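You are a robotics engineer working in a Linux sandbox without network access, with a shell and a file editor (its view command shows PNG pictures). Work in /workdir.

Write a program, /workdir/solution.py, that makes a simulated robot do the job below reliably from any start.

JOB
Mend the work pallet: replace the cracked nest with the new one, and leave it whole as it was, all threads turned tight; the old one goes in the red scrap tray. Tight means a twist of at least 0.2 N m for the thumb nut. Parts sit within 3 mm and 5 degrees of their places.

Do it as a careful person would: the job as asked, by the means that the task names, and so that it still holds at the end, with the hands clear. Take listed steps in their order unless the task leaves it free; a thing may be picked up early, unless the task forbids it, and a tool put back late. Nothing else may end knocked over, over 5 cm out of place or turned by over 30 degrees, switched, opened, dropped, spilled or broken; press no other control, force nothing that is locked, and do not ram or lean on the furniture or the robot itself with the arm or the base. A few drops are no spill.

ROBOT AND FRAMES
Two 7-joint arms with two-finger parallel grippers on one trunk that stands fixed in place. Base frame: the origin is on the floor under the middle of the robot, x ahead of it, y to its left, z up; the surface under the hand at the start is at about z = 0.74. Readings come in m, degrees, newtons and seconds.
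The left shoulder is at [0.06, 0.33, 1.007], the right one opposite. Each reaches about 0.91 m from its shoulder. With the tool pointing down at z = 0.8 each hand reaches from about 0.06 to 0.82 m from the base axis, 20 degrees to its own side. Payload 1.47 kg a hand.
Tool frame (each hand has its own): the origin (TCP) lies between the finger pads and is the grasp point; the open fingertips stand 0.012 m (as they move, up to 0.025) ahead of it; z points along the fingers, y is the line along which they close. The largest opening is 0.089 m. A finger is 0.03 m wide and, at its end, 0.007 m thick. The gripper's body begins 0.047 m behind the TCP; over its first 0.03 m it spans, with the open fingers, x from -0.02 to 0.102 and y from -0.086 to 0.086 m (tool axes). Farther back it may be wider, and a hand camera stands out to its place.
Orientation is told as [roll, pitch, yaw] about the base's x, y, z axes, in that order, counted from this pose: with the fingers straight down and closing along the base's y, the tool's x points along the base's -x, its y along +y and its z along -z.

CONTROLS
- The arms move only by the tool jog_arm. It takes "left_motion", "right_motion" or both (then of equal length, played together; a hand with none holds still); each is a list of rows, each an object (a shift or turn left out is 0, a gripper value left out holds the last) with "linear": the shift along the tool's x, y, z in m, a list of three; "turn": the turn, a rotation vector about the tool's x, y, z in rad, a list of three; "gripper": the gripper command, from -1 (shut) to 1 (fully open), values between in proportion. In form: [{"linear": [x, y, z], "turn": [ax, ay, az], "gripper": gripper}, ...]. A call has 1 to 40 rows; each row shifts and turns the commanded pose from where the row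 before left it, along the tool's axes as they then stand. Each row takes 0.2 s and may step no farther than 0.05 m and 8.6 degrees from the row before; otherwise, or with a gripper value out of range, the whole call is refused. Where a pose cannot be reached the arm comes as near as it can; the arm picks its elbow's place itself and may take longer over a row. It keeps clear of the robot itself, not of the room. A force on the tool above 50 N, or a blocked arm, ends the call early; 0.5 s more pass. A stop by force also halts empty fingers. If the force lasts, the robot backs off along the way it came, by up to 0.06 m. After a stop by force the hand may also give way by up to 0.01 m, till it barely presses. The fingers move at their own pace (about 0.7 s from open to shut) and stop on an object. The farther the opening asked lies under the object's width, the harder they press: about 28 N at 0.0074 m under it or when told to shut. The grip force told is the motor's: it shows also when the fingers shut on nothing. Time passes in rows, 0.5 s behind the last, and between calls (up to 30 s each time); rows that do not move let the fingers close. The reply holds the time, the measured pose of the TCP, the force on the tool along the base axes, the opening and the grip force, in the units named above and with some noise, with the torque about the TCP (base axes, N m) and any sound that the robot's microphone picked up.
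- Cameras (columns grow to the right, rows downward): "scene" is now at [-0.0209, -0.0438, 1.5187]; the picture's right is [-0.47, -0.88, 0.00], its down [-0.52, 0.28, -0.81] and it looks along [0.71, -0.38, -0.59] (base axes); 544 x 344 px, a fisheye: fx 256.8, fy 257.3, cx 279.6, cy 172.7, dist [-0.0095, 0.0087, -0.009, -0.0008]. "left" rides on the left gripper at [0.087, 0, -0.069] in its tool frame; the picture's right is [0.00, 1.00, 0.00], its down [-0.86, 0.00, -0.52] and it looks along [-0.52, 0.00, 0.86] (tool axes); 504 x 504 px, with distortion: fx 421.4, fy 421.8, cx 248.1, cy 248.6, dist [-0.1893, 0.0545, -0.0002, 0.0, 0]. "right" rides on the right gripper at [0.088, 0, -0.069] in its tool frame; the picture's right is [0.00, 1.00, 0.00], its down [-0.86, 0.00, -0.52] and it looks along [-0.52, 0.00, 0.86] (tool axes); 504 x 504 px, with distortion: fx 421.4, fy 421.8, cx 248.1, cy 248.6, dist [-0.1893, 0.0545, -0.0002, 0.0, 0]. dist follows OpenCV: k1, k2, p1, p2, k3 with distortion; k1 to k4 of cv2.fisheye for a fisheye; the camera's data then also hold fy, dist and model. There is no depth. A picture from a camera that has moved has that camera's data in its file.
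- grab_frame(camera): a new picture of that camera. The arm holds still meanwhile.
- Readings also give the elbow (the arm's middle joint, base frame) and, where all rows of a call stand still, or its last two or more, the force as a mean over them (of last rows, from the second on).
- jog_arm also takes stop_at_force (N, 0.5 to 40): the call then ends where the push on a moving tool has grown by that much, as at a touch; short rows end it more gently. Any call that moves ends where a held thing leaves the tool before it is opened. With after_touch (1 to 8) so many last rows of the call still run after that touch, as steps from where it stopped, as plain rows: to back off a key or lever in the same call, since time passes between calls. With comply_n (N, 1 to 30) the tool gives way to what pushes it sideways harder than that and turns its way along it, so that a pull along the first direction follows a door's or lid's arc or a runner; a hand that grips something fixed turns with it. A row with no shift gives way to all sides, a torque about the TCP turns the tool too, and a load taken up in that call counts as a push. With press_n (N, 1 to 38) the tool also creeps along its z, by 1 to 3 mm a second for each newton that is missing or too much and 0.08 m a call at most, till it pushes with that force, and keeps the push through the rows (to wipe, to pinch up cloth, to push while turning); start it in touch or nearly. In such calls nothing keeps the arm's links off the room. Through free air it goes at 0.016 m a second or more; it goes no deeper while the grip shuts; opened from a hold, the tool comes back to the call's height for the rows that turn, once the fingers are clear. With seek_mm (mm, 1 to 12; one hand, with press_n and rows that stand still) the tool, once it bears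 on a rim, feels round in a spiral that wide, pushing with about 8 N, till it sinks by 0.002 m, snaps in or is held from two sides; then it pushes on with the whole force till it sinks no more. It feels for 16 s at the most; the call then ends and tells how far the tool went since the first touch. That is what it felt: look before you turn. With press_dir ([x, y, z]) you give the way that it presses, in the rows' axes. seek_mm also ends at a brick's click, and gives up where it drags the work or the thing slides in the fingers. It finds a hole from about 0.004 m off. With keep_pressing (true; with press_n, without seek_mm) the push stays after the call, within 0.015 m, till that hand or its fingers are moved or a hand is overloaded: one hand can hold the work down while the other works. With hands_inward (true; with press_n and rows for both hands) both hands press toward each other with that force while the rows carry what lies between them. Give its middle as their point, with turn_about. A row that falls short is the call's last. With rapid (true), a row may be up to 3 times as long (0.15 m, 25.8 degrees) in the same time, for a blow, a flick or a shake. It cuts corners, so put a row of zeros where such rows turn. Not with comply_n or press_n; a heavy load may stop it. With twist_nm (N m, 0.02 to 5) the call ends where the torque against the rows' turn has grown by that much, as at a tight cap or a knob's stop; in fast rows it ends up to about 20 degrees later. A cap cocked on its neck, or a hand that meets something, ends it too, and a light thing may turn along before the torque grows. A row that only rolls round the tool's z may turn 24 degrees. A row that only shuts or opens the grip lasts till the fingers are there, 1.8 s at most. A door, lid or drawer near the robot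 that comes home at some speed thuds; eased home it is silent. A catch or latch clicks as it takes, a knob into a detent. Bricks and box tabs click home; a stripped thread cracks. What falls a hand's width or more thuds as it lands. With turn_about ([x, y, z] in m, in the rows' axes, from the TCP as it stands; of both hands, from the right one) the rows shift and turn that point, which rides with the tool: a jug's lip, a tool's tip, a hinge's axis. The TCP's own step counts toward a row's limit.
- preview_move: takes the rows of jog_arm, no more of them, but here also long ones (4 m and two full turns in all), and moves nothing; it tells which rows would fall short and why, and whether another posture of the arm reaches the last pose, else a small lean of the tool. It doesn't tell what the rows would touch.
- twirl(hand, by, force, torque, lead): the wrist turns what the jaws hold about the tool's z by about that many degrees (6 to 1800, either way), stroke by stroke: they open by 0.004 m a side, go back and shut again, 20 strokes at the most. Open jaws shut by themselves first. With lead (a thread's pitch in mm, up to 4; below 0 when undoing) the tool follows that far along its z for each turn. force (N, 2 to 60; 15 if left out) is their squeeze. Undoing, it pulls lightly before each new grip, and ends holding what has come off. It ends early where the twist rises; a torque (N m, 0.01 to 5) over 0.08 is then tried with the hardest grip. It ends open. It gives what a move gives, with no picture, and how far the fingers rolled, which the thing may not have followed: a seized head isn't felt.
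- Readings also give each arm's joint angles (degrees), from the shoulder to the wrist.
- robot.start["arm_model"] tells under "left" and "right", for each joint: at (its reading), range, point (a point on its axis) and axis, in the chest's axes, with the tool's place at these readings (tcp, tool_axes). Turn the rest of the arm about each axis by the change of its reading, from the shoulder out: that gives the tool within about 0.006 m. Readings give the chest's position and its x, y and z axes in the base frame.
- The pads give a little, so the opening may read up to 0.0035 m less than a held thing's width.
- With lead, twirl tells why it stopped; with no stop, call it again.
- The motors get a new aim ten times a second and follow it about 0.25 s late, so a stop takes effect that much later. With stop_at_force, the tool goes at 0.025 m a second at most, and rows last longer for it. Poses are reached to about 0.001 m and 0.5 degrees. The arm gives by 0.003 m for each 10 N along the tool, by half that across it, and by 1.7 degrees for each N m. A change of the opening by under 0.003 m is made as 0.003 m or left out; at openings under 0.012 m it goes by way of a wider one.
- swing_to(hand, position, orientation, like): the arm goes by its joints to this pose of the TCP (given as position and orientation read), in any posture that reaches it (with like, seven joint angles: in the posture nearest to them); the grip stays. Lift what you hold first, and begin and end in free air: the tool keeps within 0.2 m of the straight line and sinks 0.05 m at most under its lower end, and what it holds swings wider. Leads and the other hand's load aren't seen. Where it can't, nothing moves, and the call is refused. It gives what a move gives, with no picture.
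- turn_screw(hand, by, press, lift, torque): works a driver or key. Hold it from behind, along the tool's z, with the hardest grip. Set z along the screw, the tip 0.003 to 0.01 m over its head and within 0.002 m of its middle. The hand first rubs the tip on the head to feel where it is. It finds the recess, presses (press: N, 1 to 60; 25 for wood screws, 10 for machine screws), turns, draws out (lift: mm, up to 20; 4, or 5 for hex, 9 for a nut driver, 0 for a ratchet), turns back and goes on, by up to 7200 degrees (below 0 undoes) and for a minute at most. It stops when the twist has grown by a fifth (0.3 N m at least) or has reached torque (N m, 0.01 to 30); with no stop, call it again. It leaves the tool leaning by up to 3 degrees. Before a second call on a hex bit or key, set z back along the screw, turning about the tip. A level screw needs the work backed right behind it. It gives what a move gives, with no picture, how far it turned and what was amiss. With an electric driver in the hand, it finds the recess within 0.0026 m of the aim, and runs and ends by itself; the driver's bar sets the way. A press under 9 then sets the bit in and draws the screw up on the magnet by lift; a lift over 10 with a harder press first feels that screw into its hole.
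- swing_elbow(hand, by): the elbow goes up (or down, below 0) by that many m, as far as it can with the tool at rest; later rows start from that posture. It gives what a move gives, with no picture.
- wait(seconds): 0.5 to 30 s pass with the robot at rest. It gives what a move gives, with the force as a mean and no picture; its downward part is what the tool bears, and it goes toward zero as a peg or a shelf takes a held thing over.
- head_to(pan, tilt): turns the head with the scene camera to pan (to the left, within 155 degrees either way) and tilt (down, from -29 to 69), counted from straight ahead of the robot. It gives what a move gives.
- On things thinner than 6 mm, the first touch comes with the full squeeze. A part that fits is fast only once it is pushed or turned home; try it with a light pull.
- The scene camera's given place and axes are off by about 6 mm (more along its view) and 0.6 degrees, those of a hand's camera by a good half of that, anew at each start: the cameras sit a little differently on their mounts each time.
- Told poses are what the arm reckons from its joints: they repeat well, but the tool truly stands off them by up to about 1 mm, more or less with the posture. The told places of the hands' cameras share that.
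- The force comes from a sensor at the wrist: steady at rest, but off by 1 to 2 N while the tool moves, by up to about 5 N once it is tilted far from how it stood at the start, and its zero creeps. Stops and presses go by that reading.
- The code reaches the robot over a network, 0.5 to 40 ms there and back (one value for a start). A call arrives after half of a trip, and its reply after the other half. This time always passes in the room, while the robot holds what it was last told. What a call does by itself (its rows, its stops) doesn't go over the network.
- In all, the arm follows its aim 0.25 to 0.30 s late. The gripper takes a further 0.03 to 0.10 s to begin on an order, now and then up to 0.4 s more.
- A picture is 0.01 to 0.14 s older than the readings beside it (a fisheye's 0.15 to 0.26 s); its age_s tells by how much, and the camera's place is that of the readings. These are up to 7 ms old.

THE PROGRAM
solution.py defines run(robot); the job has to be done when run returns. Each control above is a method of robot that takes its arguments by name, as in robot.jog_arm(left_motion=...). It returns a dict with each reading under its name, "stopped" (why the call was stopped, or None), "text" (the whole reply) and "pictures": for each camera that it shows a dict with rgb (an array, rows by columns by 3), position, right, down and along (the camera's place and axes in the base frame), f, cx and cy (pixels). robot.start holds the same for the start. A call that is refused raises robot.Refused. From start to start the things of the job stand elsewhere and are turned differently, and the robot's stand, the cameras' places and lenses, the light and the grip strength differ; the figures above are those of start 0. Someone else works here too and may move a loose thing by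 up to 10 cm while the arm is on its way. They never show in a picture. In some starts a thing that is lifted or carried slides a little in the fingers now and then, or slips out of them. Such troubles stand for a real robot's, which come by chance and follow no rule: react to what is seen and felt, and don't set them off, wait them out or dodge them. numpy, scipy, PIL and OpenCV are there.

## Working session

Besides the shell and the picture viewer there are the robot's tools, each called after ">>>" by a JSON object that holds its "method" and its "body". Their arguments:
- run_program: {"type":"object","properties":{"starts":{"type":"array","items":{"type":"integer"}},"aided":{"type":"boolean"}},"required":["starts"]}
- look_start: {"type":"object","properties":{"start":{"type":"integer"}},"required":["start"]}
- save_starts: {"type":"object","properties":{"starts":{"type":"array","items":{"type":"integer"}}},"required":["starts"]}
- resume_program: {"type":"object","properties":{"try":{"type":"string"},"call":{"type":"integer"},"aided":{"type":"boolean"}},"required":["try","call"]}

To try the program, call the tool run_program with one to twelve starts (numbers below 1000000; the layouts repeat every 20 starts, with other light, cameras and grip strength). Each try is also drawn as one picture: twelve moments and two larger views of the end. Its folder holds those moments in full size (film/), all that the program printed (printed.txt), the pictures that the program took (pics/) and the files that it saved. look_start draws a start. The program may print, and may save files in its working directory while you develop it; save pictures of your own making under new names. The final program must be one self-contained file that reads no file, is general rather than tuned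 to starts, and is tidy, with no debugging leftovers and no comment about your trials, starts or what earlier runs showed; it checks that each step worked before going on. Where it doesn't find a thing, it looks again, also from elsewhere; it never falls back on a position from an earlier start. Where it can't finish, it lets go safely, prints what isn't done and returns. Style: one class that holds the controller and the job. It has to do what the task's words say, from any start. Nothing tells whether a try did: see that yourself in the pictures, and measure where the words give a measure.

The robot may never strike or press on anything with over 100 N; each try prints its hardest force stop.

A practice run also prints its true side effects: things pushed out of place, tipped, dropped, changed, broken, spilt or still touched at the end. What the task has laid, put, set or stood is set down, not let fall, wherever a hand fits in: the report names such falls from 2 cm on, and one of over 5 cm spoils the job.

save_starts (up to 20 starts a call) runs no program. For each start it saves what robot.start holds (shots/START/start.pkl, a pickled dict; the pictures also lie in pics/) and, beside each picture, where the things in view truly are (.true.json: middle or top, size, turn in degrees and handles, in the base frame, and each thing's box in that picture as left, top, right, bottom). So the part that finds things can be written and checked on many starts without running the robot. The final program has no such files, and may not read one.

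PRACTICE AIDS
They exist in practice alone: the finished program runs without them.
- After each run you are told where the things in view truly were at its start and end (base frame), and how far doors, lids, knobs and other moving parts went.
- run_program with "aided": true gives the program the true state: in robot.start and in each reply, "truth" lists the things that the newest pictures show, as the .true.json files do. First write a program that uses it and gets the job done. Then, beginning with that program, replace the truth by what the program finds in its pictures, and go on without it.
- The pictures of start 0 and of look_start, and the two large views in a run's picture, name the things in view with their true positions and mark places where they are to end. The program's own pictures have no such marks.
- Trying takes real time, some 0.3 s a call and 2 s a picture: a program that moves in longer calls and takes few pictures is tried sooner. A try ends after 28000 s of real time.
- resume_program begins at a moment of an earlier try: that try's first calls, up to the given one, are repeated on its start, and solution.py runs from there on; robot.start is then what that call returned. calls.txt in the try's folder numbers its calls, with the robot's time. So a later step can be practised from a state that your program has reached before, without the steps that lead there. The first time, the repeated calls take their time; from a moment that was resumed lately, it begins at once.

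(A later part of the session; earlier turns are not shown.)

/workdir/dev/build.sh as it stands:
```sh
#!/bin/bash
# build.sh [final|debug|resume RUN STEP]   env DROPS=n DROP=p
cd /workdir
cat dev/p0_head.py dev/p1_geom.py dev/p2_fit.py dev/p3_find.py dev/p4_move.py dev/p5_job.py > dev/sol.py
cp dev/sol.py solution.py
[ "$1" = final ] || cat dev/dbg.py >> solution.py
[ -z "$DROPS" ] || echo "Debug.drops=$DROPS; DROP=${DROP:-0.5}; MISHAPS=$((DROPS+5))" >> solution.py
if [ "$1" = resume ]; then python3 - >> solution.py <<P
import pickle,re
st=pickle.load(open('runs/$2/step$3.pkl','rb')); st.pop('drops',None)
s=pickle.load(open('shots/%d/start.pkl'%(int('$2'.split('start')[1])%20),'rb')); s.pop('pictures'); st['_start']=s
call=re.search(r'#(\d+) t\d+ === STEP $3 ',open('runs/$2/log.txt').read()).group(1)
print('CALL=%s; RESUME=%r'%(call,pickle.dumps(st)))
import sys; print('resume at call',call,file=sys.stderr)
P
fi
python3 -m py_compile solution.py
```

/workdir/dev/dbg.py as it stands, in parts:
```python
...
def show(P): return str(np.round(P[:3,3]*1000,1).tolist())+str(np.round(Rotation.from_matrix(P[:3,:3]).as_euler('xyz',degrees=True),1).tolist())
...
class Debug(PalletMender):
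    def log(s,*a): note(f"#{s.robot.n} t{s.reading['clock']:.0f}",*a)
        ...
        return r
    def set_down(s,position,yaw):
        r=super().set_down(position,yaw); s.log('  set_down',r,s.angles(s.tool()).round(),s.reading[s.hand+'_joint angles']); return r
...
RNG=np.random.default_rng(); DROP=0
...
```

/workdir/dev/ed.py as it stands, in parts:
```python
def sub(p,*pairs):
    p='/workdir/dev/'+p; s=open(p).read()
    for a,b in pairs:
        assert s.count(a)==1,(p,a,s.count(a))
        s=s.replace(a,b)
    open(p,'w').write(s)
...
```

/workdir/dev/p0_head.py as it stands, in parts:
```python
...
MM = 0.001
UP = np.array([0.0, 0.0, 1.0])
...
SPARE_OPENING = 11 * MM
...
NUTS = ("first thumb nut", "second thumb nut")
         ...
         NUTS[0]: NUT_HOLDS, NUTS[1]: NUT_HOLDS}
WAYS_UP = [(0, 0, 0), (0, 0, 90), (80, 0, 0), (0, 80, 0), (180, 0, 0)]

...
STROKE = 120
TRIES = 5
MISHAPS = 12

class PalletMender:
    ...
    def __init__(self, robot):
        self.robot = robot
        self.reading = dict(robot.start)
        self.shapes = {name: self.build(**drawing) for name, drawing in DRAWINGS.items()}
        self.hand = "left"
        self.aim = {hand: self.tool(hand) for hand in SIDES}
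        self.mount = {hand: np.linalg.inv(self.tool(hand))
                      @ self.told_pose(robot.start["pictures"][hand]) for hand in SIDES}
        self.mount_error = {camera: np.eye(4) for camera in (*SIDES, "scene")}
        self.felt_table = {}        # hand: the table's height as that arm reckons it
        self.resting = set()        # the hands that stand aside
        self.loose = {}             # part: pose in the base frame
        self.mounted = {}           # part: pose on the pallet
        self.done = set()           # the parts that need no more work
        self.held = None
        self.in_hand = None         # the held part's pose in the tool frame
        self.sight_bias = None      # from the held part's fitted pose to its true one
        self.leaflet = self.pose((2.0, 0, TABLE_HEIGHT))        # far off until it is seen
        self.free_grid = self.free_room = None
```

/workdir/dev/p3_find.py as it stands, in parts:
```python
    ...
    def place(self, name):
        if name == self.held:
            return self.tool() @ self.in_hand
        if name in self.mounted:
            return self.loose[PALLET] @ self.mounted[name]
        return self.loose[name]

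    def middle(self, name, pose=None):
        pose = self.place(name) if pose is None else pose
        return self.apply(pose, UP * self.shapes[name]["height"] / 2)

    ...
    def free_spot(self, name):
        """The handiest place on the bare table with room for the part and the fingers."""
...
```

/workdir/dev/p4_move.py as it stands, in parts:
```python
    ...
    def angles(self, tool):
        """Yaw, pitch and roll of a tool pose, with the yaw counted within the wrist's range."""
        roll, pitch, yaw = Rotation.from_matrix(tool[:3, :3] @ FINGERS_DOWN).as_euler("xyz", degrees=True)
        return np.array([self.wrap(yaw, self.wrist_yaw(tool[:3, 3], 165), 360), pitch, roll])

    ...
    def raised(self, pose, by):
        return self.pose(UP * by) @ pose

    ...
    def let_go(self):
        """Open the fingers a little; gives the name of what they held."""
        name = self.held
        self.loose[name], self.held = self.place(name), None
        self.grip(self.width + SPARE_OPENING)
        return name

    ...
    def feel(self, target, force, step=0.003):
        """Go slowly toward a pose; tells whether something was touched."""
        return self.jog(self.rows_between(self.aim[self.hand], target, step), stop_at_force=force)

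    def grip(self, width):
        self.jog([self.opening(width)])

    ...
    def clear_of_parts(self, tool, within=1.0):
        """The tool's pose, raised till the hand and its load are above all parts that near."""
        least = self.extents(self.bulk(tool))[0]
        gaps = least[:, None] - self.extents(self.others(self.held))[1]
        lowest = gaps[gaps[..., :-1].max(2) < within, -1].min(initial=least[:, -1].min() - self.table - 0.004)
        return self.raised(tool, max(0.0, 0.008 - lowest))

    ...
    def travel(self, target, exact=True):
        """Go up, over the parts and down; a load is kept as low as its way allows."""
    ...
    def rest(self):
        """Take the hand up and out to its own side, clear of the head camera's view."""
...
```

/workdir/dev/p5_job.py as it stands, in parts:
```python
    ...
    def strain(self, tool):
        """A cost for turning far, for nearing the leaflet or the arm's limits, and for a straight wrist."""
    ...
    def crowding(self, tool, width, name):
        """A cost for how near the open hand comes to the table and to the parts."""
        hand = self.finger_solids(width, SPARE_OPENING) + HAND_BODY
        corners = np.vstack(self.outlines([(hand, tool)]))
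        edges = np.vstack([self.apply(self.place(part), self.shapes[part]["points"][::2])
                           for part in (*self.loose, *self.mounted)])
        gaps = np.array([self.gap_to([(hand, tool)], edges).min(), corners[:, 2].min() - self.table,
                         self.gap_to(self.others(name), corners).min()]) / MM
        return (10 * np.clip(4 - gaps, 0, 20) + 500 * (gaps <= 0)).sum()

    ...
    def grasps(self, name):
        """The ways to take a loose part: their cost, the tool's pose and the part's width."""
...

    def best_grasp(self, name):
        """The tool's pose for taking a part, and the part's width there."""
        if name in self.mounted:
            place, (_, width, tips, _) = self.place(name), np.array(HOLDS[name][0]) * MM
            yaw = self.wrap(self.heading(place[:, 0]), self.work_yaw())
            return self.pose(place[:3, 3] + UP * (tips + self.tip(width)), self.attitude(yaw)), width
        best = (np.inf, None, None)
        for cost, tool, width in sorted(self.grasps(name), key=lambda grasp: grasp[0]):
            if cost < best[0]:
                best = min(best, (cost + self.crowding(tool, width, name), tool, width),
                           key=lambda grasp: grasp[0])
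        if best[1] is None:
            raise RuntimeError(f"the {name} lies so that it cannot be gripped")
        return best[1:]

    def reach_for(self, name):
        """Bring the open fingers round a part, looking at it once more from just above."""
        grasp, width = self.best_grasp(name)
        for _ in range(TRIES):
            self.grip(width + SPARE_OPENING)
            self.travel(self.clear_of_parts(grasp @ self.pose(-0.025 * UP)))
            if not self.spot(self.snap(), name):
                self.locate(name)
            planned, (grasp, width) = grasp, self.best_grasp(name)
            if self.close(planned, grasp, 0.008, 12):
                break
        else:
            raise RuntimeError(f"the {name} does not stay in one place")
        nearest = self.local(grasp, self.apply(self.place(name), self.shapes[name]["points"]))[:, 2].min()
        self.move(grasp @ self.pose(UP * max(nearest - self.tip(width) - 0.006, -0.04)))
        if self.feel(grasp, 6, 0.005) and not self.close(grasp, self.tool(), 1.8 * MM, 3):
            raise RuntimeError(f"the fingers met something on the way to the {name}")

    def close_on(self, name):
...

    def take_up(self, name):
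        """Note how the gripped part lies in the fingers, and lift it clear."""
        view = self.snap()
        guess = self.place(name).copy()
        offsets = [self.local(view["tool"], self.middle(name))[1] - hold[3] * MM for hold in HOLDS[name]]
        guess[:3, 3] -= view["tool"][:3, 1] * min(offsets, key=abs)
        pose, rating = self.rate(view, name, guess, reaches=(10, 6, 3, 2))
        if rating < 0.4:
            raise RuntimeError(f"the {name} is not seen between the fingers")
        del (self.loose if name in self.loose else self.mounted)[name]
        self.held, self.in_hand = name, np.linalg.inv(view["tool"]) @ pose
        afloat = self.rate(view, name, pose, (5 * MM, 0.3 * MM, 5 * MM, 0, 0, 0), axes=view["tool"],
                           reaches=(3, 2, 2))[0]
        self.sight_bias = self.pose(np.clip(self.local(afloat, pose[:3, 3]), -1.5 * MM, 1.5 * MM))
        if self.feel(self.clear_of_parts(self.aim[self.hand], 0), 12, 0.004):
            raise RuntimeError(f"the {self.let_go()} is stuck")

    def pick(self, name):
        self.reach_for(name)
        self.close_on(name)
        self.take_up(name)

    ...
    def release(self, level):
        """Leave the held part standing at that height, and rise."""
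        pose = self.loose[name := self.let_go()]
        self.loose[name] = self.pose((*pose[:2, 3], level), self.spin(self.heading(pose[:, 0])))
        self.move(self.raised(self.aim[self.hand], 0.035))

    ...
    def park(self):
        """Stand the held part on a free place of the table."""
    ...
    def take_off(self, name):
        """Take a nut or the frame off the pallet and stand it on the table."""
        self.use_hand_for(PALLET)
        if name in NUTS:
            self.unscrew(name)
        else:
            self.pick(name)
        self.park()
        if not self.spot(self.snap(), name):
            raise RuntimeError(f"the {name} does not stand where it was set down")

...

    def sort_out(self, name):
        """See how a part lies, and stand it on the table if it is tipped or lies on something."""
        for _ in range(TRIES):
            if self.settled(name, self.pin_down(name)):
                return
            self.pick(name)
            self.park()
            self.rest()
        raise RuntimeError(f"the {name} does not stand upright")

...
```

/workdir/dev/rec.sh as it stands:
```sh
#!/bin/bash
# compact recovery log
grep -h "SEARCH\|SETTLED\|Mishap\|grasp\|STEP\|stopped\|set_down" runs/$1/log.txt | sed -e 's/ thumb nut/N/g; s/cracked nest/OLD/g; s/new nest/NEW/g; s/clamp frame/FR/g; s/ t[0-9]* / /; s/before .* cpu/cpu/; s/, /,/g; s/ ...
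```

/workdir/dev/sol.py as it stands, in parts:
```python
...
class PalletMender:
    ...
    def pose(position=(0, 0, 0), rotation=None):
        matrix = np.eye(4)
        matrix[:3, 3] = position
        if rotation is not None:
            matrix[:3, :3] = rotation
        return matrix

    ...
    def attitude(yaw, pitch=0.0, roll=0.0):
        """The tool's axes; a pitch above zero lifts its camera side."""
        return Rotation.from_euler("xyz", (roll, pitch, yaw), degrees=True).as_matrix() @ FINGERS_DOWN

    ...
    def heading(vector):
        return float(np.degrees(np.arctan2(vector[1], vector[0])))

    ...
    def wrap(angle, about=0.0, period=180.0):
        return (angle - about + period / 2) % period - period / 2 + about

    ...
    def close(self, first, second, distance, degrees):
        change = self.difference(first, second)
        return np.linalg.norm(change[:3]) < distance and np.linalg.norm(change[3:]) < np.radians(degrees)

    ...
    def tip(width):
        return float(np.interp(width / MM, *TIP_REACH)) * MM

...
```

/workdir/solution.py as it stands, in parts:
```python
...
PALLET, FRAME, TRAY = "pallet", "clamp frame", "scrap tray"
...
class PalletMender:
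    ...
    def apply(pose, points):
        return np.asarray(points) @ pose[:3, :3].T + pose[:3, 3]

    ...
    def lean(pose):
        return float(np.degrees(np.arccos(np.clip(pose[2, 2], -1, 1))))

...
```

```bash
cd /workdir; cat > /tmp/e.py <<'E'
import sys; sys.path.insert(0,'dev')
from ed import *
sub('dev/p0_head.py',("""        self.held = None
""","""        self.balked = []            # the grasps that the fingers could not reach since the last pick
        self.held = None
"""),("""TRIES = 5
""","""CLASH_COST = 500
TRIES = 5
"""))
sub('dev/p5_job.py',
("return (10 * np.clip(4 - gaps, 0, 20) + 500 * (gaps <= 0)).sum()","return (10 * np.clip(4 - gaps, 0, 20) + CLASH_COST * (gaps <= 0)).sum()"),
("""            return self.pose(place[:3, 3] + UP * (tips + self.tip(width)), self.attitude(yaw)), width
        best = (np.inf, None, None)
        for cost, tool, width in sorted(self.grasps(name), key=lambda grasp: grasp[0]):
            if cost < best[0]:
                best = min(best, (cost + self.crowding(tool, width, name), tool, width),
                           key=lambda grasp: grasp[0])
        if best[1] is None:
            raise RuntimeError(f"the {name} lies so that it cannot be gripped")
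        return best[1:]
""","""            return self.pose(place[:3, 3] + UP * (tips + self.tip(width)), self.attitude(yaw)), width
        return self.roomiest(self.grasps(name), name)
"""),
("""    def best_grasp(self, name):
""","""    def rough_grasps(self, name):
        \"\"\"The ways to take a nut from straight above, whichever of its sides the pads then meet.\"\"\"
        axis = self.heading(self.loose[name][:, 2])
        for turn, along, depth in itertools.product(range(0, 360, 15), (0, 4, -4, 8, -8), (8, 4)):
            tool = self.pose(self.middle(name), self.attitude(axis + turn)) \\
                @ self.pose((along * MM, 0, depth * MM - self.tip(NUT_DIAGONAL)))
            yield self.strain(tool) + abs(self.wrap(turn, 0, 90)) + 6 * (abs(along) - depth), tool, NUT_DIAGONAL

    def roomiest(self, grasps, name):
        best = (np.inf, None, None)
        for cost, tool, width in sorted(grasps, key=lambda grasp: grasp[0]):
            if cost < best[0]:
                cost += self.crowding(tool, width, name) \\
                    + 250 * sum(self.close(tool, balked, 4 * MM, 15) for balked in self.balked)
                best = min(best, (cost, tool, width), key=lambda grasp: grasp[0])
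        if best[1] is None:
            raise RuntimeError(f"the {name} lies so that it cannot be gripped")
        return best[1:]

    def best_grasp(self, name):
"""),
("""1.8 * MM, 3):
            raise RuntimeError(f"the fingers met""","""1.8 * MM, 3):
            self.balked.append(grasp)
            raise RuntimeError(f"the fingers met"""),
("""        del (self.loose if name in self.loose else self.mounted)[name]
        self.held, self.in_hand = name, np.linalg.inv(view["tool"]) @ pose
""","""        self.note_held(name, pose)
"""),
("""    def take_up(self, name):
""","""    def note_held(self, name, pose):
        del (self.loose if name in self.loose else self.mounted)[name]
        self.held, self.in_hand, self.balked = name, np.linalg.inv(self.tool()) @ pose, []

    def take_up(self, name):
"""),
("""    def sort_out(self, name):
""","""    def draw_out(self, name):
        \"\"\"Carry a nut that is hemmed in to a free place, and leave it there as it lay.\"\"\"
        grasp, width = self.roomiest(self.rough_grasps(name), name)
        down = self.pose(self.free_spot(name) + UP * width / 2 - self.middle(name)) @ grasp
        self.grip(width + SPARE_OPENING)
        self.travel(self.clear_of_parts(grasp))
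        if self.feel(grasp, 6, 0.005):
            self.balked.append(grasp)
        self.grip(0)
        if not 0.02 < self.width < width:
            raise RuntimeError(f"the fingers got no hold of the {name}")
        self.note_held(name, self.loose[name])
        if self.feel(self.clear_of_parts(self.aim[self.hand], 0), 12, 0.004):
            raise RuntimeError(f"the {self.let_go()} is stuck")
        self.travel(self.clear_of_parts(down, 0.025))
        self.feel(self.raised(down, -0.012), 3, 0.002)
        self.release(self.table)

    def sort_out(self, name):
"""),
("""            self.pick(name)
            self.park()
            self.rest()
""","""            if name in NUTS and (len(self.balked) > 1
                                 or self.crowding(*self.best_grasp(name), name) > CLASH_COST):
                self.draw_out(name)
            else:
                self.pick(name)
                self.park()
            self.rest()
"""))
sub('dev/p0_head.py',("""WAYS_UP =""","""NUT_DIAGONAL = 34 * MM
WAYS_UP ="""))
E
cat dev/ed.py; python3 /tmp/e.py; grep -n "def take_up" -B6 -A18 dev/p5_job.py
```

```text
def sub(p,*pairs):
    p='/workdir/dev/'+p; s=open(p).read()
    for a,b in pairs:
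        assert s.count(a)==1,(p,a,s.count(a))
        s=s.replace(a,b)
    open(p,'w').write(s)
def between(p,a,b,new):
    p='/workdir/dev/'+p; s=open(p).read(); i=s.index(a); j=s.index(b,i) if b else len(s)
    open(p,'w').write(s[:i]+new+s[j:])
78-
79-    def close_on(self, name):
80-        self.grip(0)
81-        if not any(-3.5 < self.width / MM - width < 1.5 for _, width, *_ in HOLDS[name]):
82-            raise RuntimeError(f"the fingers did not close squarely on the {name}")
83-
84:    def take_up(self, name):
85-        """Note how the gripped part lies in the fingers, and lift it clear."""
86-        view = self.snap()
87-        guess = self.place(name).copy()
88-        offsets = [self.local(view["tool"], self.middle(name))[1] - hold[3] * MM for hold in HOLDS[name]]
89-        guess[:3, 3] -= view["tool"][:3, 1] * min(offsets, key=abs)
90-        pose, rating = self.rate(view, name, guess, reaches=(10, 6, 3, 2))
91-        if rating < 0.4:
92-            raise RuntimeError(f"the {name} is not seen between the fingers")
93-        del (self.loose if name in self.loose else self.mounted)[name]
94-        self.held, self.in_hand = name, np.linalg.inv(view["tool"]) @ pose
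95-        afloat = self.rate(view, name, pose, (5 * MM, 0.3 * MM, 5 * MM, 0, 0, 0), axes=view["tool"],
96-                           reaches=(3, 2, 2))[0]
97-        self.sight_bias = self.pose(np.clip(self.local(afloat, pose[:3, 3]), -1.5 * MM, 1.5 * MM))
98-        if self.feel(self.clear_of_parts(self.aim[self.hand], 0), 12, 0.004):
99-            raise RuntimeError(f"the {self.let_go()} is stuck")
100-
101-    def pick(self, name):
102-        self.reach_for(name)Traceback (most recent call last):
  File "/tmp/e.py", line 3, in <module>
    sub('dev/p0_head.py',("""        self.held = None
    ~~~^^^^^^^^^^^^^^^^^^^^^^^^^^^^^^^^^^^^^^^^^^^^^^
    ""","""        self.balked = []            # the grasps that the fingers could not reach since the last pick
    ^^^^^^^^^^^^^^^^^^^^^^^^^^^^^^^^^^^^^^^^^^^^^^^^^^^^^^^^^^^^^^^^^^^^^^^^^^^^^^^^^^^^^^^^^^^^^^^^^^^^^^^^^^^^
    ...<3 lines>...
    TRIES = 5
    ^^^^^^^^^
    """))
    ^^^^^
  File "/workdir/dev/ed.py", line 2, in sub
    p='/workdir/dev/'+p; s=open(p).read()
                           ~~~~^^^
FileNotFoundError: [Errno 2] No such file or directory: '/workdir/dev/dev/p0_head.py'
```

```bash
cd /workdir; grep -n "self.held" dev/p2_fit.py dev/p3_find.py; sed -i "s#'dev/p#'p#g" /tmp/e.py; python3 /tmp/e.py; cat > /tmp/e2.py <<'E'
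import sys; sys.path.insert(0,'dev')
from ed import *
sub('p5_job.py',
("""    def note_held(self, name, pose):
        del (self.loose if name in self.loose else self.mounted)[name]
        self.held, self.in_hand, self.balked = name, np.linalg.inv(self.tool()) @ pose, []
""","""    def lift(self, name, pose):
        del (self.loose if name in self.loose else self.mounted)[name]
        self.held, self.in_hand, self.balked = name, np.linalg.inv(self.tool()) @ pose, []
        if self.feel(self.clear_of_parts(self.aim[self.hand], 0), 12, 0.004):
            raise RuntimeError(f"the {self.let_go()} is stuck")
"""),
("""        self.note_held(name, pose)
""",""),
("""1.5 * MM, 1.5 * MM))
        if self.feel(self.clear_of_parts(self.aim[self.hand], 0), 12, 0.004):
            raise RuntimeError(f"the {self.let_go()} is stuck")
""","""1.5 * MM, 1.5 * MM))
        self.lift(name, pose)
"""),
("""        self.note_held(name, self.loose[name])
        if self.feel(self.clear_of_parts(self.aim[self.hand], 0), 12, 0.004):
            raise RuntimeError(f"the {self.let_go()} is stuck")
""","""        self.lift(name, self.loose[name])
"""))
sub('dbg.py',("""    def set_down(s,""","""    def draw_out(s,name):
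        g=s.roomiest(s.rough_grasps(name),name); s.log('  grasp DRAW OUT',len(s.balked),s.angles(g[0]).round(),'crowd',round(s.crowding(*g,name)),show(np.linalg.inv(g[0])@s.loose[name])); return super().draw_out(name)
    def set_down(s,"""))
E
python3 /tmp/e2.py; grep -n "lift" dev/p5_job.py | head -40; dev/build.sh debug
```

```text
dev/p3_find.py:7:        if name == self.held:
dev/p3_find.py:22:                for other in (*self.loose, *self.mounted, self.held) if other not in (name, None)]
dev/p3_find.py:203:        raise RuntimeError(f"the {name} is not seen under the {self.held}")
97:    def lift(self, name, pose):
104:        """Note how the gripped part lies in the fingers, and lift it clear."""
115:        self.lift(name, pose)
196:    def put_on_pallet(self, lift=0.0):
199:        seat = self.seat(name, lift)
234:        if not self.sits_home(self.snap(), name, lift):
237:    def sits_home(self, view, name, lift=0.0):
241:        seat = self.loose[PALLET] @ self.seat(name, lift)
273:            lift = self.thread_left(name) + sense * PITCH * STROKE / 360
274:            self.mounted[name] = self.seat(name, np.clip(lift, 0, THREAD_LENGTH))
283:        """Turn a nut till a light pull shows that it is off its thread, and lift it."""
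463:        """Set down what is held, open the fingers and lift them clear."""
489:        x, y, lift = self.local(self.loose[PALLET] @ self.seat(name), pose[:3, 3])
492:        if np.hypot(x, y) < 3.5 * MM and -2 * MM < lift < most + 2 * MM and abs(turn) < 4:
493:            self.mounted[name] = self.seat(name, np.clip(lift, 0, most))
514:        self.lift(name, self.loose[name])
```

```bash
cd /workdir; sed -i 's/def lift(self, name, pose)/def lift_clear(self, name, pose)/; s/self\.lift(name/self.lift_clear(name/' dev/p5_job.py; cat > /tmp/e3.py <<'E'
import sys; sys.path.insert(0,'dev')
from ed import *
sub('dbg.py',("""    def set_down(s,""","""    def park(s):
        if HEM and s.held in NUTS and s.drops>0 and RNG.random()<HEM and abs(s.in_hand[1,2])<0.3:
            s.drops-=1; P=s.loose[PALLET]; n=np.array([(1,0),(-1,0),(0,1),(0,-1),(0,1),(0,-1)]); n=n[(n@P[:2,:2].T)[:,0]<0.3]; n=n[RNG.integers(len(n))]
            tipped=s.lean(s.place(s.held))>30
            q=n*(np.array([69,50])+(17 if tipped else RNG.uniform(2,9)))+n[::-1]*RNG.uniform(-45,45)
            t=s.pose(s.apply(P,(*q*MM,0.015))-s.middle(s.held))@s.aim[s.hand]
            t=s.clear_of_parts(t,0.025); d=s.drops; s.drops=0
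            s.travel(t)
            if tipped: s.feel(s.raised(t,s.table+0.012-s.middle(s.held)[2]),2)
            s.drops=d; s.log('DROP hem',tipped); raise RuntimeError(f"the {s.let_go()} was dropped (hem)")
        return super().park()
    def set_down(s,"""),("DROP=0\n","DROP=0; HEM=0\n"))
E
python3 /tmp/e3.py; DROPS=6 DROP=0 dev/build.sh debug; echo "HEM=0.75" >> solution.py; tail -3 solution.py
```

```text
    d.run()
Debug.drops=6; DROP=0; MISHAPS=11
HEM=0.75
```

>>> {"method": "run_program", "body": {"starts": [110,112,113,114,115,116,117,118,119,60,62,64], "aided": true}}

```text
start 110: the program ran to its end; ended at 1179 s after 681 calls; force stops 0; side effects: none; picture: runs/027_start110/film.png
truly, at the start (base frame, m): number four pallet middle [0.572, -0.042, 0.763], turned -95.0 degrees; new nest middle [0.498, 0.248, 0.755], turned 144.0 degrees; clamp frame middle [0.572, -0.042, 0.77], turned -95.0 degrees; thumb nut middle [0.577, 0.012, 0.787], turned -95.0 degrees; thumb nut middle [0.567, -0.096, 0.787], turned -95.0 degrees; cracked nest middle [0.572, -0.042, 0.775], turned -95.0 degrees; red scrap tray top [0.56, -0.23, 0.744], turned -90.0 degrees; red scrap tray middle [0.56, -0.23, 0.755], turned -90.0 degrees; pallet leaflet middle [0.775, 0.103, 0.873], turned -82.0 degrees
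truly, at the end (base frame, m): number four pallet middle [0.6, -0.127, 0.763], turned -90.0 degrees; new nest middle [0.6, -0.127, 0.775], turned 90.0 degrees; clamp frame middle [0.6, -0.127, 0.77], turned -90.0 degrees; thumb nut middle [0.6, -0.073, 0.787], turned -54.0 degrees; thumb nut middle [0.599, -0.181, 0.787], turned -36.0 degrees; cracked nest middle [0.56, -0.277, 0.759], turned -78.0 degrees; red scrap tray top [0.56, -0.277, 0.744], turned -88.0 degrees; red scrap tray middle [0.56, -0.277, 0.755], turned -88.0 degrees
Mishap: the first thumb nut was dropped (hem).
Mishap: the first thumb nut was dropped (hem).
Mishap: the first thumb nut was dropped (hem).
Mishap: the first thumb nut was dropped (hem).
Mishap: the first thumb nut was dropped (hem).
Mishap: the second thumb nut slipped out of the fingers.
Mishap: the clamp frame slipped out of the fingers.
The first thumb nut is tight at 0.27 N m.
The second thumb nut is tight at 0.32 N m.
The pallet is mended.

start 112: the program ran to its end; ended at 1063 s after 625 calls; force stops 0; side effects: none; picture: runs/027_start112/film.png
truly, at the start (base frame, m): number four pallet middle [0.463, 0.13, 0.763], turned -76.0 degrees; new nest middle [0.44, -0.02, 0.755], turned -58.0 degrees; clamp frame middle [0.463, 0.13, 0.77], turned -76.0 degrees; thumb nut middle [0.45, 0.183, 0.787], turned -76.0 degrees; thumb nut middle [0.475, 0.078, 0.787], turned -76.0 degrees; cracked nest middle [0.463, 0.13, 0.775], turned -76.0 degrees; red scrap tray top [0.499, -0.173, 0.744], turned 85.0 degrees; red scrap tray middle [0.499, -0.173, 0.755], turned 85.0 degrees; pallet leaflet middle [0.771, -0.018, 0.873], turned -97.0 degrees
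truly, at the end (base frame, m): number four pallet middle [0.472, 0.133, 0.763], turned -64.0 degrees; new nest middle [0.472, 0.133, 0.775], turned -64.0 degrees; clamp frame middle [0.472, 0.132, 0.77], turned -64.0 degrees; thumb nut middle [0.448, 0.181, 0.787], turned -52.0 degrees; thumb nut middle [0.496, 0.085, 0.787], turned -10.0 degrees; cracked nest middle [0.501, -0.173, 0.759], turned -75.0 degrees; red scrap tray top [0.499, -0.173, 0.744], turned 85.0 degrees; red scrap tray middle [0.499, -0.173, 0.755], turned 85.0 degrees
Mishap: the first thumb nut was dropped (hem).
Mishap: the first thumb nut was dropped (hem).
Mishap: the first thumb nut was dropped (hem).
Mishap: the first thumb nut was dropped (hem).
Mishap: the first thumb nut was dropped (hem).
Mishap: the first thumb nut was dropped (hem).
The first thumb nut is tight at 0.33 N m.
The second thumb nut is tight at 0.31 N m.
The pallet is mended.

start 113: the program ran to its end; ended at 896 s after 498 calls; force stops 0; side effects: none; picture: runs/027_start113/film.png
truly, at the start (base frame, m): number four pallet middle [0.414, 0.028, 0.763], turned -102.0 degrees; new nest middle [0.434, 0.225, 0.755], turned 109.0 degrees; clamp frame middle [0.414, 0.028, 0.77], turned -102.0 degrees; thumb nut middle [0.425, 0.08, 0.787], turned -102.0 degrees; thumb nut middle [0.402, -0.025, 0.787], turned -102.0 degrees; cracked nest middle [0.414, 0.028, 0.775], turned -102.0 degrees; red scrap tray top [0.51, -0.18, 0.744], turned -90.0 degrees; pallet leaflet middle [0.721, 0.114, 0.873], turned -101.0 degrees; red scrap tray middle [0.51, -0.18, 0.755], turned -90.0 degrees
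truly, at the end (base frame, m): number four pallet middle [0.411, 0.03, 0.763], turned -105.0 degrees; new nest middle [0.411, 0.031, 0.775], turned 75.0 degrees; clamp frame middle [0.411, 0.031, 0.77], turned -104.0 degrees; thumb nut middle [0.425, 0.082, 0.787], turned 151.0 degrees; thumb nut middle [0.398, -0.022, 0.787], turned -21.0 degrees; cracked nest middle [0.509, -0.18, 0.759], turned -72.0 degrees; red scrap tray top [0.51, -0.18, 0.744], turned -90.0 degrees; red scrap tray middle [0.51, -0.18, 0.755], turned -90.0 degrees
Mishap: the first thumb nut was dropped (hem).
Mishap: the clamp frame slipped out of the fingers.
Mishap: the first thumb nut slipped out of the fingers.
The first thumb nut is tight at 0.31 N m.
The second thumb nut is tight at 0.33 N m.
The pallet is mended.

start 114: the program ran to its end; ended at 1136 s after 690 calls; force stops 0; side effects: none; picture: runs/027_start114/film.png
truly, at the start (base frame, m): number four pallet middle [0.358, -0.014, 0.763], turned -68.0 degrees; new nest middle [0.403, 0.157, 0.755], turned 101.0 degrees; clamp frame middle [0.358, -0.014, 0.77], turned -68.0 degrees; thumb nut middle [0.337, 0.036, 0.787], turned -68.0 degrees; thumb nut middle [0.378, -0.064, 0.787], turned -68.0 degrees; cracked nest middle [0.358, -0.014, 0.775], turned -68.0 degrees; red scrap tray top [0.46, -0.28, 0.744], turned -90.0 degrees; red scrap tray middle [0.46, -0.28, 0.755], turned -90.0 degrees; pallet leaflet middle [0.711, -0.057, 0.873], turned -82.0 degrees
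truly, at the end (base frame, m): number four pallet middle [0.366, -0.01, 0.763], turned -68.0 degrees; new nest middle [0.366, -0.011, 0.775], turned 112.0 degrees; clamp frame middle [0.366, -0.01, 0.77], turned -69.0 degrees; thumb nut middle [0.346, 0.04, 0.787], turned 105.0 degrees; thumb nut middle [0.386, -0.06, 0.787], turned 125.0 degrees; cracked nest middle [0.462, -0.279, 0.759], turned -67.0 degrees; red scrap tray top [0.46, -0.28, 0.744], turned -90.0 degrees; red scrap tray middle [0.46, -0.28, 0.755], turned -90.0 degrees
Mishap: the first thumb nut was dropped (hem).
Mishap: the first thumb nut was dropped (hem).
Mishap: the second thumb nut was dropped (hem).
Mishap: the second thumb nut was dropped (hem).
Mishap: the second thumb nut was dropped (hem).
Mishap: the second thumb nut was dropped (hem).
Mishap: the left hand did not get to [ 0.27  -0.141  0.783].
The first thumb nut is tight at 0.30 N m.
The second thumb nut is tight at 0.32 N m.
The pallet is mended.

start 115: the program ran to its end; ended at 841 s after 467 calls; force stops 0; side effects: none; picture: runs/027_start115/film.png
truly, at the start (base frame, m): number four pallet middle [0.433, -0.006, 0.763], turned -133.0 degrees; new nest middle [0.349, 0.223, 0.755], turned -100.0 degrees; clamp frame middle [0.433, -0.006, 0.77], turned -133.0 degrees; thumb nut middle [0.469, 0.034, 0.787], turned -133.0 degrees; thumb nut middle [0.396, -0.046, 0.787], turned -133.0 degrees; cracked nest middle [0.433, -0.006, 0.775], turned -133.0 degrees; red scrap tray top [0.46, -0.23, 0.744], turned -90.0 degrees; red scrap tray middle [0.46, -0.23, 0.755], turned -90.0 degrees; pallet leaflet middle [0.703, 0.127, 0.873], turned -76.0 degrees
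truly, at the end (base frame, m): number four pallet middle [0.431, -0.007, 0.763], turned -136.0 degrees; new nest middle [0.431, -0.007, 0.775], turned -136.0 degrees; clamp frame middle [0.43, -0.007, 0.77], turned -135.0 degrees; thumb nut middle [0.47, 0.031, 0.787], turned 119.0 degrees; thumb nut middle [0.393, -0.045, 0.787], turned 159.0 degrees; cracked nest middle [0.462, -0.23, 0.759], turned -72.0 degrees; red scrap tray top [0.46, -0.23, 0.744], turned -90.0 degrees; red scrap tray middle [0.46, -0.23, 0.755], turned -90.0 degrees
Mishap: the fingers met something on the way to the clamp frame.
The first thumb nut is tight at 0.30 N m.
The second thumb nut is tight at 0.31 N m.
The pallet is mended.

start 116: the program ran to its end; ended at 837 s after 479 calls; force stops 0; side effects: none; picture: runs/027_start116/film.png
truly, at the start (base frame, m): number four pallet middle [0.335, 0.12, 0.763], turned -104.0 degrees; new nest middle [0.459, 0.072, 0.755], turned -176.0 degrees; clamp frame middle [0.335, 0.12, 0.77], turned -104.0 degrees; thumb nut middle [0.349, 0.172, 0.787], turned -104.0 degrees; thumb nut middle [0.322, 0.067, 0.787], turned -104.0 degrees; cracked nest middle [0.335, 0.12, 0.775], turned -104.0 degrees; red scrap tray top [0.46, -0.13, 0.744], turned -90.0 degrees; red scrap tray middle [0.46, -0.13, 0.755], turned -90.0 degrees; pallet leaflet middle [0.698, 0.062, 0.873], turned -94.0 degrees
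truly, at the end (base frame, m): number four pallet middle [0.335, 0.114, 0.763], turned -108.0 degrees; new nest middle [0.335, 0.114, 0.775], turned -108.0 degrees; clamp frame middle [0.335, 0.114, 0.77], turned -108.0 degrees; thumb nut middle [0.352, 0.165, 0.787], turned -86.0 degrees; thumb nut middle [0.318, 0.063, 0.787], turned 33.0 degrees; cracked nest middle [0.461, -0.13, 0.759], turned -134.0 degrees; red scrap tray top [0.46, -0.13, 0.744], turned -90.0 degrees; red scrap tray middle [0.46, -0.13, 0.755], turned -90.0 degrees
Mishap: the first thumb nut slipped out of the fingers.
Mishap: the clamp frame slipped out of the fingers.
The first thumb nut is tight at 0.30 N m.
The second thumb nut is tight at 0.33 N m.
The pallet is mended.

start 117: the program ran to its end; ended at 949 s after 530 calls; force stops 0; side effects: none; picture: runs/027_start117/film.png
truly, at the start (base frame, m): number four pallet middle [0.392, -0.003, 0.763], turned -84.0 degrees; new nest middle [0.457, 0.15, 0.755], turned 62.0 degrees; clamp frame middle [0.392, -0.003, 0.77], turned -84.0 degrees; thumb nut middle [0.386, 0.05, 0.787], turned -84.0 degrees; thumb nut middle [0.397, -0.057, 0.787], turned -84.0 degrees; cracked nest middle [0.392, -0.003, 0.775], turned -84.0 degrees; red scrap tray top [0.46, -0.23, 0.744], turned -90.0 degrees; red scrap tray middle [0.46, -0.23, 0.755], turned -90.0 degrees; pallet leaflet middle [0.694, 0.047, 0.873], turned -85.0 degrees
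truly, at the end (base frame, m): number four pallet middle [0.393, -0.008, 0.763], turned -88.0 degrees; new nest middle [0.392, -0.008, 0.775], turned 92.0 degrees; clamp frame middle [0.393, -0.009, 0.77], turned -88.0 degrees; thumb nut middle [0.391, 0.046, 0.787], turned 177.0 degrees; thumb nut middle [0.395, -0.062, 0.787], turned 43.0 degrees; cracked nest middle [0.462, -0.231, 0.759], turned -83.0 degrees; red scrap tray top [0.46, -0.23, 0.744], turned -90.0 degrees; red scrap tray middle [0.46, -0.23, 0.755], turned -90.0 degrees
Mishap: the second thumb nut was dropped (hem).
Mishap: the second thumb nut was dropped (hem).
The first thumb nut is tight at 0.30 N m.
Mishap: the fingers did not close squarely on the second thumb nut.
The second thumb nut is tight at 0.30 N m.
The pallet is mended.

start 118: the program ran to its end; ended at 1093 s after 632 calls; force stops 0; side effects: none; picture: runs/027_start118/film.png
truly, at the start (base frame, m): number four pallet middle [0.429, 0.196, 0.763], turned -109.0 degrees; new nest middle [0.553, 0.351, 0.755], turned 86.0 degrees; clamp frame middle [0.429, 0.196, 0.77], turned -109.0 degrees; thumb nut middle [0.447, 0.247, 0.787], turned -109.0 degrees; thumb nut middle [0.411, 0.145, 0.787], turned -109.0 degrees; cracked nest middle [0.429, 0.196, 0.775], turned -109.0 degrees; red scrap tray top [0.525, -0.006, 0.744], turned -86.0 degrees; red scrap tray middle [0.525, -0.006, 0.755], turned -86.0 degrees
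truly, at the end (base frame, m): number four pallet middle [0.43, 0.19, 0.763], turned -104.0 degrees; new nest middle [0.43, 0.19, 0.775], turned 76.0 degrees; clamp frame middle [0.429, 0.19, 0.77], turned -104.0 degrees; thumb nut middle [0.443, 0.243, 0.787], turned -90.0 degrees; thumb nut middle [0.416, 0.138, 0.787], turned -94.0 degrees; cracked nest middle [0.525, -0.007, 0.759], turned -108.0 degrees; red scrap tray top [0.525, -0.006, 0.744], turned -86.0 degrees
Mishap: the first thumb nut was dropped (hem).
Mishap: the second thumb nut was dropped (hem).
Mishap: the second thumb nut was dropped (hem).
Mishap: the second thumb nut was dropped (hem).
Mishap: the second thumb nut was dropped (hem).
Mishap: the second thumb nut was dropped (hem).
The first thumb nut is tight at 0.31 N m.
The second thumb nut is tight at 0.32 N m.
The pallet is mended.

start 119: the program ran to its end; ended at 1182 s after 694 calls; force stops 0; side effects: none; picture: runs/027_start119/film.png
truly, at the start (base frame, m): number four pallet middle [0.34, 0.043, 0.763], turned -127.0 degrees; new nest middle [0.482, 0.188, 0.755], turned -108.0 degrees; clamp frame middle [0.34, 0.043, 0.77], turned -127.0 degrees; thumb nut middle [0.373, 0.086, 0.787], turned -127.0 degrees; thumb nut middle [0.308, 0.0, 0.787], turned -127.0 degrees; cracked nest middle [0.34, 0.043, 0.775], turned -127.0 degrees; red scrap tray top [0.46, -0.18, 0.744], turned -90.0 degrees; red scrap tray middle [0.46, -0.18, 0.755], turned -90.0 degrees; pallet leaflet middle [0.645, 0.093, 0.873], turned -92.0 degrees
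truly, at the end (base frame, m): number four pallet middle [0.342, 0.05, 0.763], turned -133.0 degrees; new nest middle [0.342, 0.051, 0.775], turned -133.0 degrees; clamp frame middle [0.343, 0.051, 0.77], turned -133.0 degrees; thumb nut middle [0.379, 0.09, 0.787], turned -141.0 degrees; thumb nut middle [0.306, 0.011, 0.787], turned -81.0 degrees; cracked nest middle [0.461, -0.179, 0.759], turned -128.0 degrees; red scrap tray top [0.46, -0.18, 0.744], turned -90.0 degrees; red scrap tray middle [0.46, -0.18, 0.755], turned -90.0 degrees
Mishap: the first thumb nut was dropped (hem).
Mishap: the first thumb nut was dropped (hem).
Mishap: the first thumb nut was dropped (hem).
Mishap: the first thumb nut was dropped (hem).
Mishap: the first thumb nut was dropped (hem).
Mishap: the first thumb nut was dropped (hem).
The first thumb nut is tight at 0.32 N m.
The second thumb nut is tight at 0.32 N m.
The pallet is mended.

start 60: the program ran to its end; ended at 645 s after 375 calls; force stops 0; side effects: none; picture: runs/027_start60/film.png
truly, at the start (base frame, m): number four pallet middle [0.484, -0.024, 0.763], turned -112.0 degrees; new nest middle [0.665, 0.176, 0.755], turned -10.0 degrees; clamp frame middle [0.484, -0.024, 0.77], turned -112.0 degrees; thumb nut middle [0.504, 0.026, 0.787], turned -112.0 degrees; thumb nut middle [0.464, -0.074, 0.787], turned -112.0 degrees; cracked nest middle [0.484, -0.024, 0.775], turned -112.0 degrees; red scrap tray top [0.51, -0.28, 0.744], turned -90.0 degrees; red scrap tray middle [0.51, -0.28, 0.755], turned -90.0 degrees; pallet leaflet middle [0.758, -0.145, 0.873], turned -100.0 degrees
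truly, at the end (base frame, m): number four pallet middle [0.485, -0.024, 0.763], turned -111.0 degrees; new nest middle [0.665, 0.176, 0.755], turned -10.0 degrees; clamp frame middle [0.485, -0.024, 0.77], turned -111.0 degrees; thumb nut middle [0.409, -0.012, 0.754], turned -108.0 degrees; thumb nut middle [0.355, 0.026, 0.752], turned 5.0 degrees; cracked nest middle [0.485, -0.024, 0.775], turned -111.0 degrees; red scrap tray top [0.51, -0.28, 0.744], turned -90.0 degrees; red scrap tray middle [0.51, -0.28, 0.755], turned -90.0 degrees
Mishap: the second thumb nut was dropped (hem).
Mishap: the second thumb nut was dropped (hem).
Mishap: the second thumb nut is not seen between the fingers.
Mishap: the second thumb nut is not seen between the fingers.
Mishap: the second thumb nut is not seen between the fingers.
Mishap: the second thumb nut is not seen between the fingers.
Mishap: the second thumb nut is not seen between the fingers.
Mishap: the second thumb nut is not seen between the fingers.
Mishap: the second thumb nut is not seen between the fingers.
Mishap: the second thumb nut is not seen between the fingers.
Mishap: the second thumb nut is not seen between the fingers.
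Not done: take off the clamp frame; put the cracked nest in the scrap tray; fit the new nest; fit the clamp frame; screw the first thumb nut tight; screw the second thumb nut tight; check the pallet.

start 62: the program ran to its end; ended at 1302 s after 819 calls; force stops 0; side effects: none; picture: runs/027_start62/film.png
truly, at the start (base frame, m): number four pallet middle [0.455, 0.112, 0.763], turned -99.0 degrees; new nest middle [0.317, 0.356, 0.755], turned -54.0 degrees; clamp frame middle [0.455, 0.112, 0.77], turned -99.0 degrees; thumb nut middle [0.463, 0.166, 0.787], turned -99.0 degrees; thumb nut middle [0.446, 0.059, 0.787], turned -99.0 degrees; cracked nest middle [0.455, 0.112, 0.775], turned -99.0 degrees; red scrap tray top [0.46, -0.18, 0.744], turned -90.0 degrees; red scrap tray middle [0.46, -0.18, 0.755], turned -90.0 degrees; pallet leaflet middle [0.685, -0.058, 0.873], turned -80.0 degrees
truly, at the end (base frame, m): number four pallet middle [0.481, 0.116, 0.763], turned -95.0 degrees; new nest middle [0.482, 0.116, 0.775], turned -95.0 degrees; clamp frame middle [0.482, 0.116, 0.77], turned -95.0 degrees; thumb nut middle [0.487, 0.169, 0.787], turned -73.0 degrees; thumb nut middle [0.476, 0.062, 0.787], turned 53.0 degrees; cracked nest middle [0.461, -0.178, 0.759], turned -69.0 degrees; red scrap tray top [0.46, -0.18, 0.744], turned -90.0 degrees; red scrap tray middle [0.46, -0.18, 0.755], turned -90.0 degrees
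Mishap: the first thumb nut was dropped (hem).
Mishap: the first thumb nut was dropped (hem).
Mishap: the first thumb nut was dropped (hem).
Mishap: the first thumb nut was dropped (hem).
Mishap: the first thumb nut was dropped (hem).
Mishap: the first thumb nut is not seen between the fingers.
Mishap: the first thumb nut is not seen between the fingers.
Mishap: the first thumb nut is not seen between the fingers.
Mishap: the first thumb nut was dropped (hem).
Mishap: the fingers did not close squarely on the first thumb nut.
The first thumb nut is tight at 0.29 N m.
The second thumb nut is tight at 0.32 N m.
The pallet is mended.

start 64: the program ran to its end; ended at 1090 s after 628 calls; force stops 0; side effects: none; picture: runs/027_start64/film.png
truly, at the start (base frame, m): number four pallet middle [0.442, 0.118, 0.763], turned -136.0 degrees; new nest middle [0.435, 0.286, 0.755], turned -72.0 degrees; clamp frame middle [0.442, 0.118, 0.77], turned -136.0 degrees; thumb nut middle [0.481, 0.155, 0.787], turned -136.0 degrees; thumb nut middle [0.403, 0.08, 0.787], turned -136.0 degrees; cracked nest middle [0.442, 0.118, 0.775], turned -136.0 degrees; red scrap tray top [0.506, -0.058, 0.744], turned 179.0 degrees; red scrap tray middle [0.506, -0.058, 0.755], turned 179.0 degrees; pallet leaflet middle [0.698, 0.163, 0.873], turned -90.0 degrees
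truly, at the end (base frame, m): number four pallet middle [0.449, 0.117, 0.763], turned -141.0 degrees; new nest middle [0.449, 0.117, 0.775], turned -141.0 degrees; clamp frame middle [0.45, 0.117, 0.77], turned -141.0 degrees; thumb nut middle [0.491, 0.15, 0.787], turned 118.0 degrees; thumb nut middle [0.407, 0.083, 0.787], turned 152.0 degrees; cracked nest middle [0.508, -0.058, 0.759], turned -137.0 degrees; red scrap tray top [0.506, -0.058, 0.744], turned 179.0 degrees
Mishap: the first thumb nut was dropped (hem).
Mishap: the first thumb nut was dropped (hem).
Mishap: the first thumb nut was dropped (hem).
Mishap: the first thumb nut was dropped (hem).
Mishap: the first thumb nut was dropped (hem).
Mishap: the first thumb nut was dropped (hem).
The first thumb nut is tight at 0.31 N m.
The second thumb nut is tight at 0.30 N m.
The pallet is mended.
```

```bash
cd /workdir; grep -h "MOVED\|Mishap\|STEP\|DRAW\|twist" runs/027_start110/log.txt | cut -c1-170; echo; dev/rec.sh 027_start60 200 | head -30; grep -c "DRAW OUT" runs/027_*/log.txt
```

```text
#0 t0 === STEP 0 survey () cpu 0.4
#23 t34 === STEP 1 take_off ('first thumb nut',) cpu 1.7
  #34 MOVED number four pallet [0. 2. 0.] 6 ['twist_nm']
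  #46 MOVED number four pallet [-1. -2.  0.] 6 ['twist_nm']
Mishap: the first thumb nut was dropped (hem).
Mishap: the first thumb nut was dropped (hem).
Mishap: the first thumb nut was dropped (hem).
Mishap: the first thumb nut was dropped (hem).
Mishap: the first thumb nut was dropped (hem).
#204 t370   grasp DRAW OUT 0 [-9.  0.  0.] crowd 6 [-8.0, -10.9, 21.8][180.0, 65.1, -90.0]
#246 t446 === STEP 2 take_off ('second thumb nut',) cpu 18.8
Mishap: the second thumb nut slipped out of the fingers.
#322 t600 === STEP 3 take_off ('second thumb nut',) cpu 20.8
  #329 MOVED number four pallet [13.  2. 15.] 6 ['twist_nm']
#364 t657 === STEP 4 take_off ('clamp frame',) cpu 22.0
Mishap: the clamp frame slipped out of the fingers.
#386 t686 === STEP 5 take_off ('clamp frame',) cpu 25.8
#402 t707 === STEP 6 scrap ('cracked nest',) cpu 26.3
#441 t762 === STEP 7 put_on ('new nest',) cpu 29.1
  #456 MOVED number four pallet [ 14. -92.  -8.] 24 []
  #456 MOVED red scrap tray [  0. -47.   2.] 24 []
#465 t796 === STEP 8 put_on ('clamp frame',) cpu 30.9
#484 t828 === STEP 9 screw_on ('first thumb nut',) cpu 31.6
  #505 MOVED number four pallet [-1.  2.  0.] 7 []
  #569 MOVED number four pallet [ 2.  1. -1.] 1 ['press_n', 'keep_pressing']
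#576 t990 twist 0.273 [2, 6, 7, 8, 8, 14, 12, 17, 21, 22, 20, 25, 32, 22, 23, 21, 17, 15] sunk 2.2 grip 27.5
#578 t994 === STEP 10 screw_on ('second thumb nut',) cpu 33.6
  #653 MOVED number four pallet [ 0.  2. -1.] 1 ['press_n', 'keep_pressing']
#672 t1167 twist 0.317 [-5, 10, 13, 13, 14, 18, 17, 16, 9, 11, 7, 8, 1, 10, 18, 16, 23, 28, 29, 35] sunk 3.9 grip 27.7
#674 t1171 === STEP 11 inspect () cpu 34.7

#0 === STEP 0 survey () cpu 0.3
#23 === STEP 1 take_off ('firstN',) cpu 2.0
#92   set_down True [39.  1. -0.] [36.6,11.8,8.7,138.8,-2.1,29.5,-94.5]
#95 === STEP 2 take_off ('secondN',) cpu 2.8
Mishap: the secondN was dropped (hem).
#172 SEARCH 'secondN' [168,170,172] [0.4923,-0.105,0.7648] cpu 0.8
#172 SETTLED secondN False  [0.46,0.59,0.5,0.89,0.49,0.56,0.48,0.55,0.82,0.88,0.83,0.88,0.48,0.55] [499,-124,754] lean 90 [([0.499,-0.124],0.736,-134,90),([0.355,0.026],0.74,5,0)]
#172   grasp [136. -10.   0.] 0.028 crowd 13 strain 81 [-26.7,0,22.2][180,79.7,180]
#172   grasp [136. -10.   0.] 0.028 crowd 13 strain 81 [-26.7,0,22.2][180,79.7,180]
#175   grasp [136. -10.   0.] 0.028 crowd 13 strain 75 [-26.7,-0,22.2][180,79.7,180]
Mishap: the secondN was dropped (hem).
#196 SEARCH 'secondN' [192,194,196] [0.4188,-0.0086,0.7648] cpu 0.8
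#196 SETTLED secondN False  [0.5,0.59,0.47,0.58,0.47,0.58,0.73,0.85,0.73,0.87,0.49,0.6] [409,-11,754] lean 90 [([0.409,-0.011],0.736,-110,90),([0.355,0.026],0.74,5,0)]
#196   grasp [160. -20.   0.] 0.028 crowd 18 strain 39 [-11.9,0,25.3][180,69.6,180]
#196   grasp [160. -20.   0.] 0.028 crowd 18 strain 39 [-11.9,0,25.3][180,69.6,180]
#199   grasp [160. -20.   0.] 0.028 crowd 21 strain 33 [-11.9,0,25.3][180,69.6,180]
Mishap: the secondN is not seen between the fingers.
#217 SEARCH 'secondN' [213,215,217] [0.4094,-0.0107,0.7648] cpu 0.9
#217 SETTLED secondN False  [0.48,0.57,0.44,0.64,0.45,0.64,0.79,0.86,0.76,0.87,0.51,0.62] [409,-11,754] lean 90 [([0.409,-0.011],0.736,-110,90),([0.355,0.026],0.74,5,0)]
#217   grasp [161. -20.   0.] 0.028 crowd 25 strain 39 [-11.9,-0,25.2][180,69.9,180]
#217   grasp [161. -20.   0.] 0.028 crowd 25 strain 39 [-11.9,-0,25.2][180,69.9,180]
#220   grasp [161. -20.   0.] 0.028 crowd 36 strain 33 [-11.9,-0,25.2][180,69.9,180]
Mishap: the secondN is not seen between the fingers.
#238 SEARCH 'secondN' [234,236,238] [0.4096,-0.0109,0.7648] cpu 0.8
#238 SETTLED secondN False  [0.5,0.62,0.5,0.62,0.49,0.6,0.78,0.87,0.77,0.86,0.45,0.64] [409,-11,754] lean 90 [([0.409,-0.011],0.736,-109,90),([0.355,0.026],0.74,5,0)]
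#238   grasp [161. -20.   0.] 0.028 crowd 24 strain 40 [-11.9,-0,25.2][180,69.8,180]
#238   grasp [161. -20.   0.] 0.028 crowd 24 strain 40 [-11.9,-0,25.2][180,69.8,180]
#241   grasp [161. -20.   0.] 0.028 crowd 37 strain 33 [-11.9,0,25.2][180,69.8,180]
Mishap: the secondN is not seen between the fingers.
#259 SEARCH 'secondN' [255,257,259] [0.4095,-0.0112,0.7648] cpu 0.9
runs/027_start110/log.txt:1
runs/027_start112/log.txt:0
runs/027_start113/log.txt:0
runs/027_start114/log.txt:1
runs/027_start115/log.txt:0
runs/027_start116/log.txt:0
runs/027_start117/log.txt:0
runs/027_start118/log.txt:3
runs/027_start119/log.txt:3
runs/027_start60/log.txt:0
runs/027_start62/log.txt:0
runs/027_start64/log.txt:3
```

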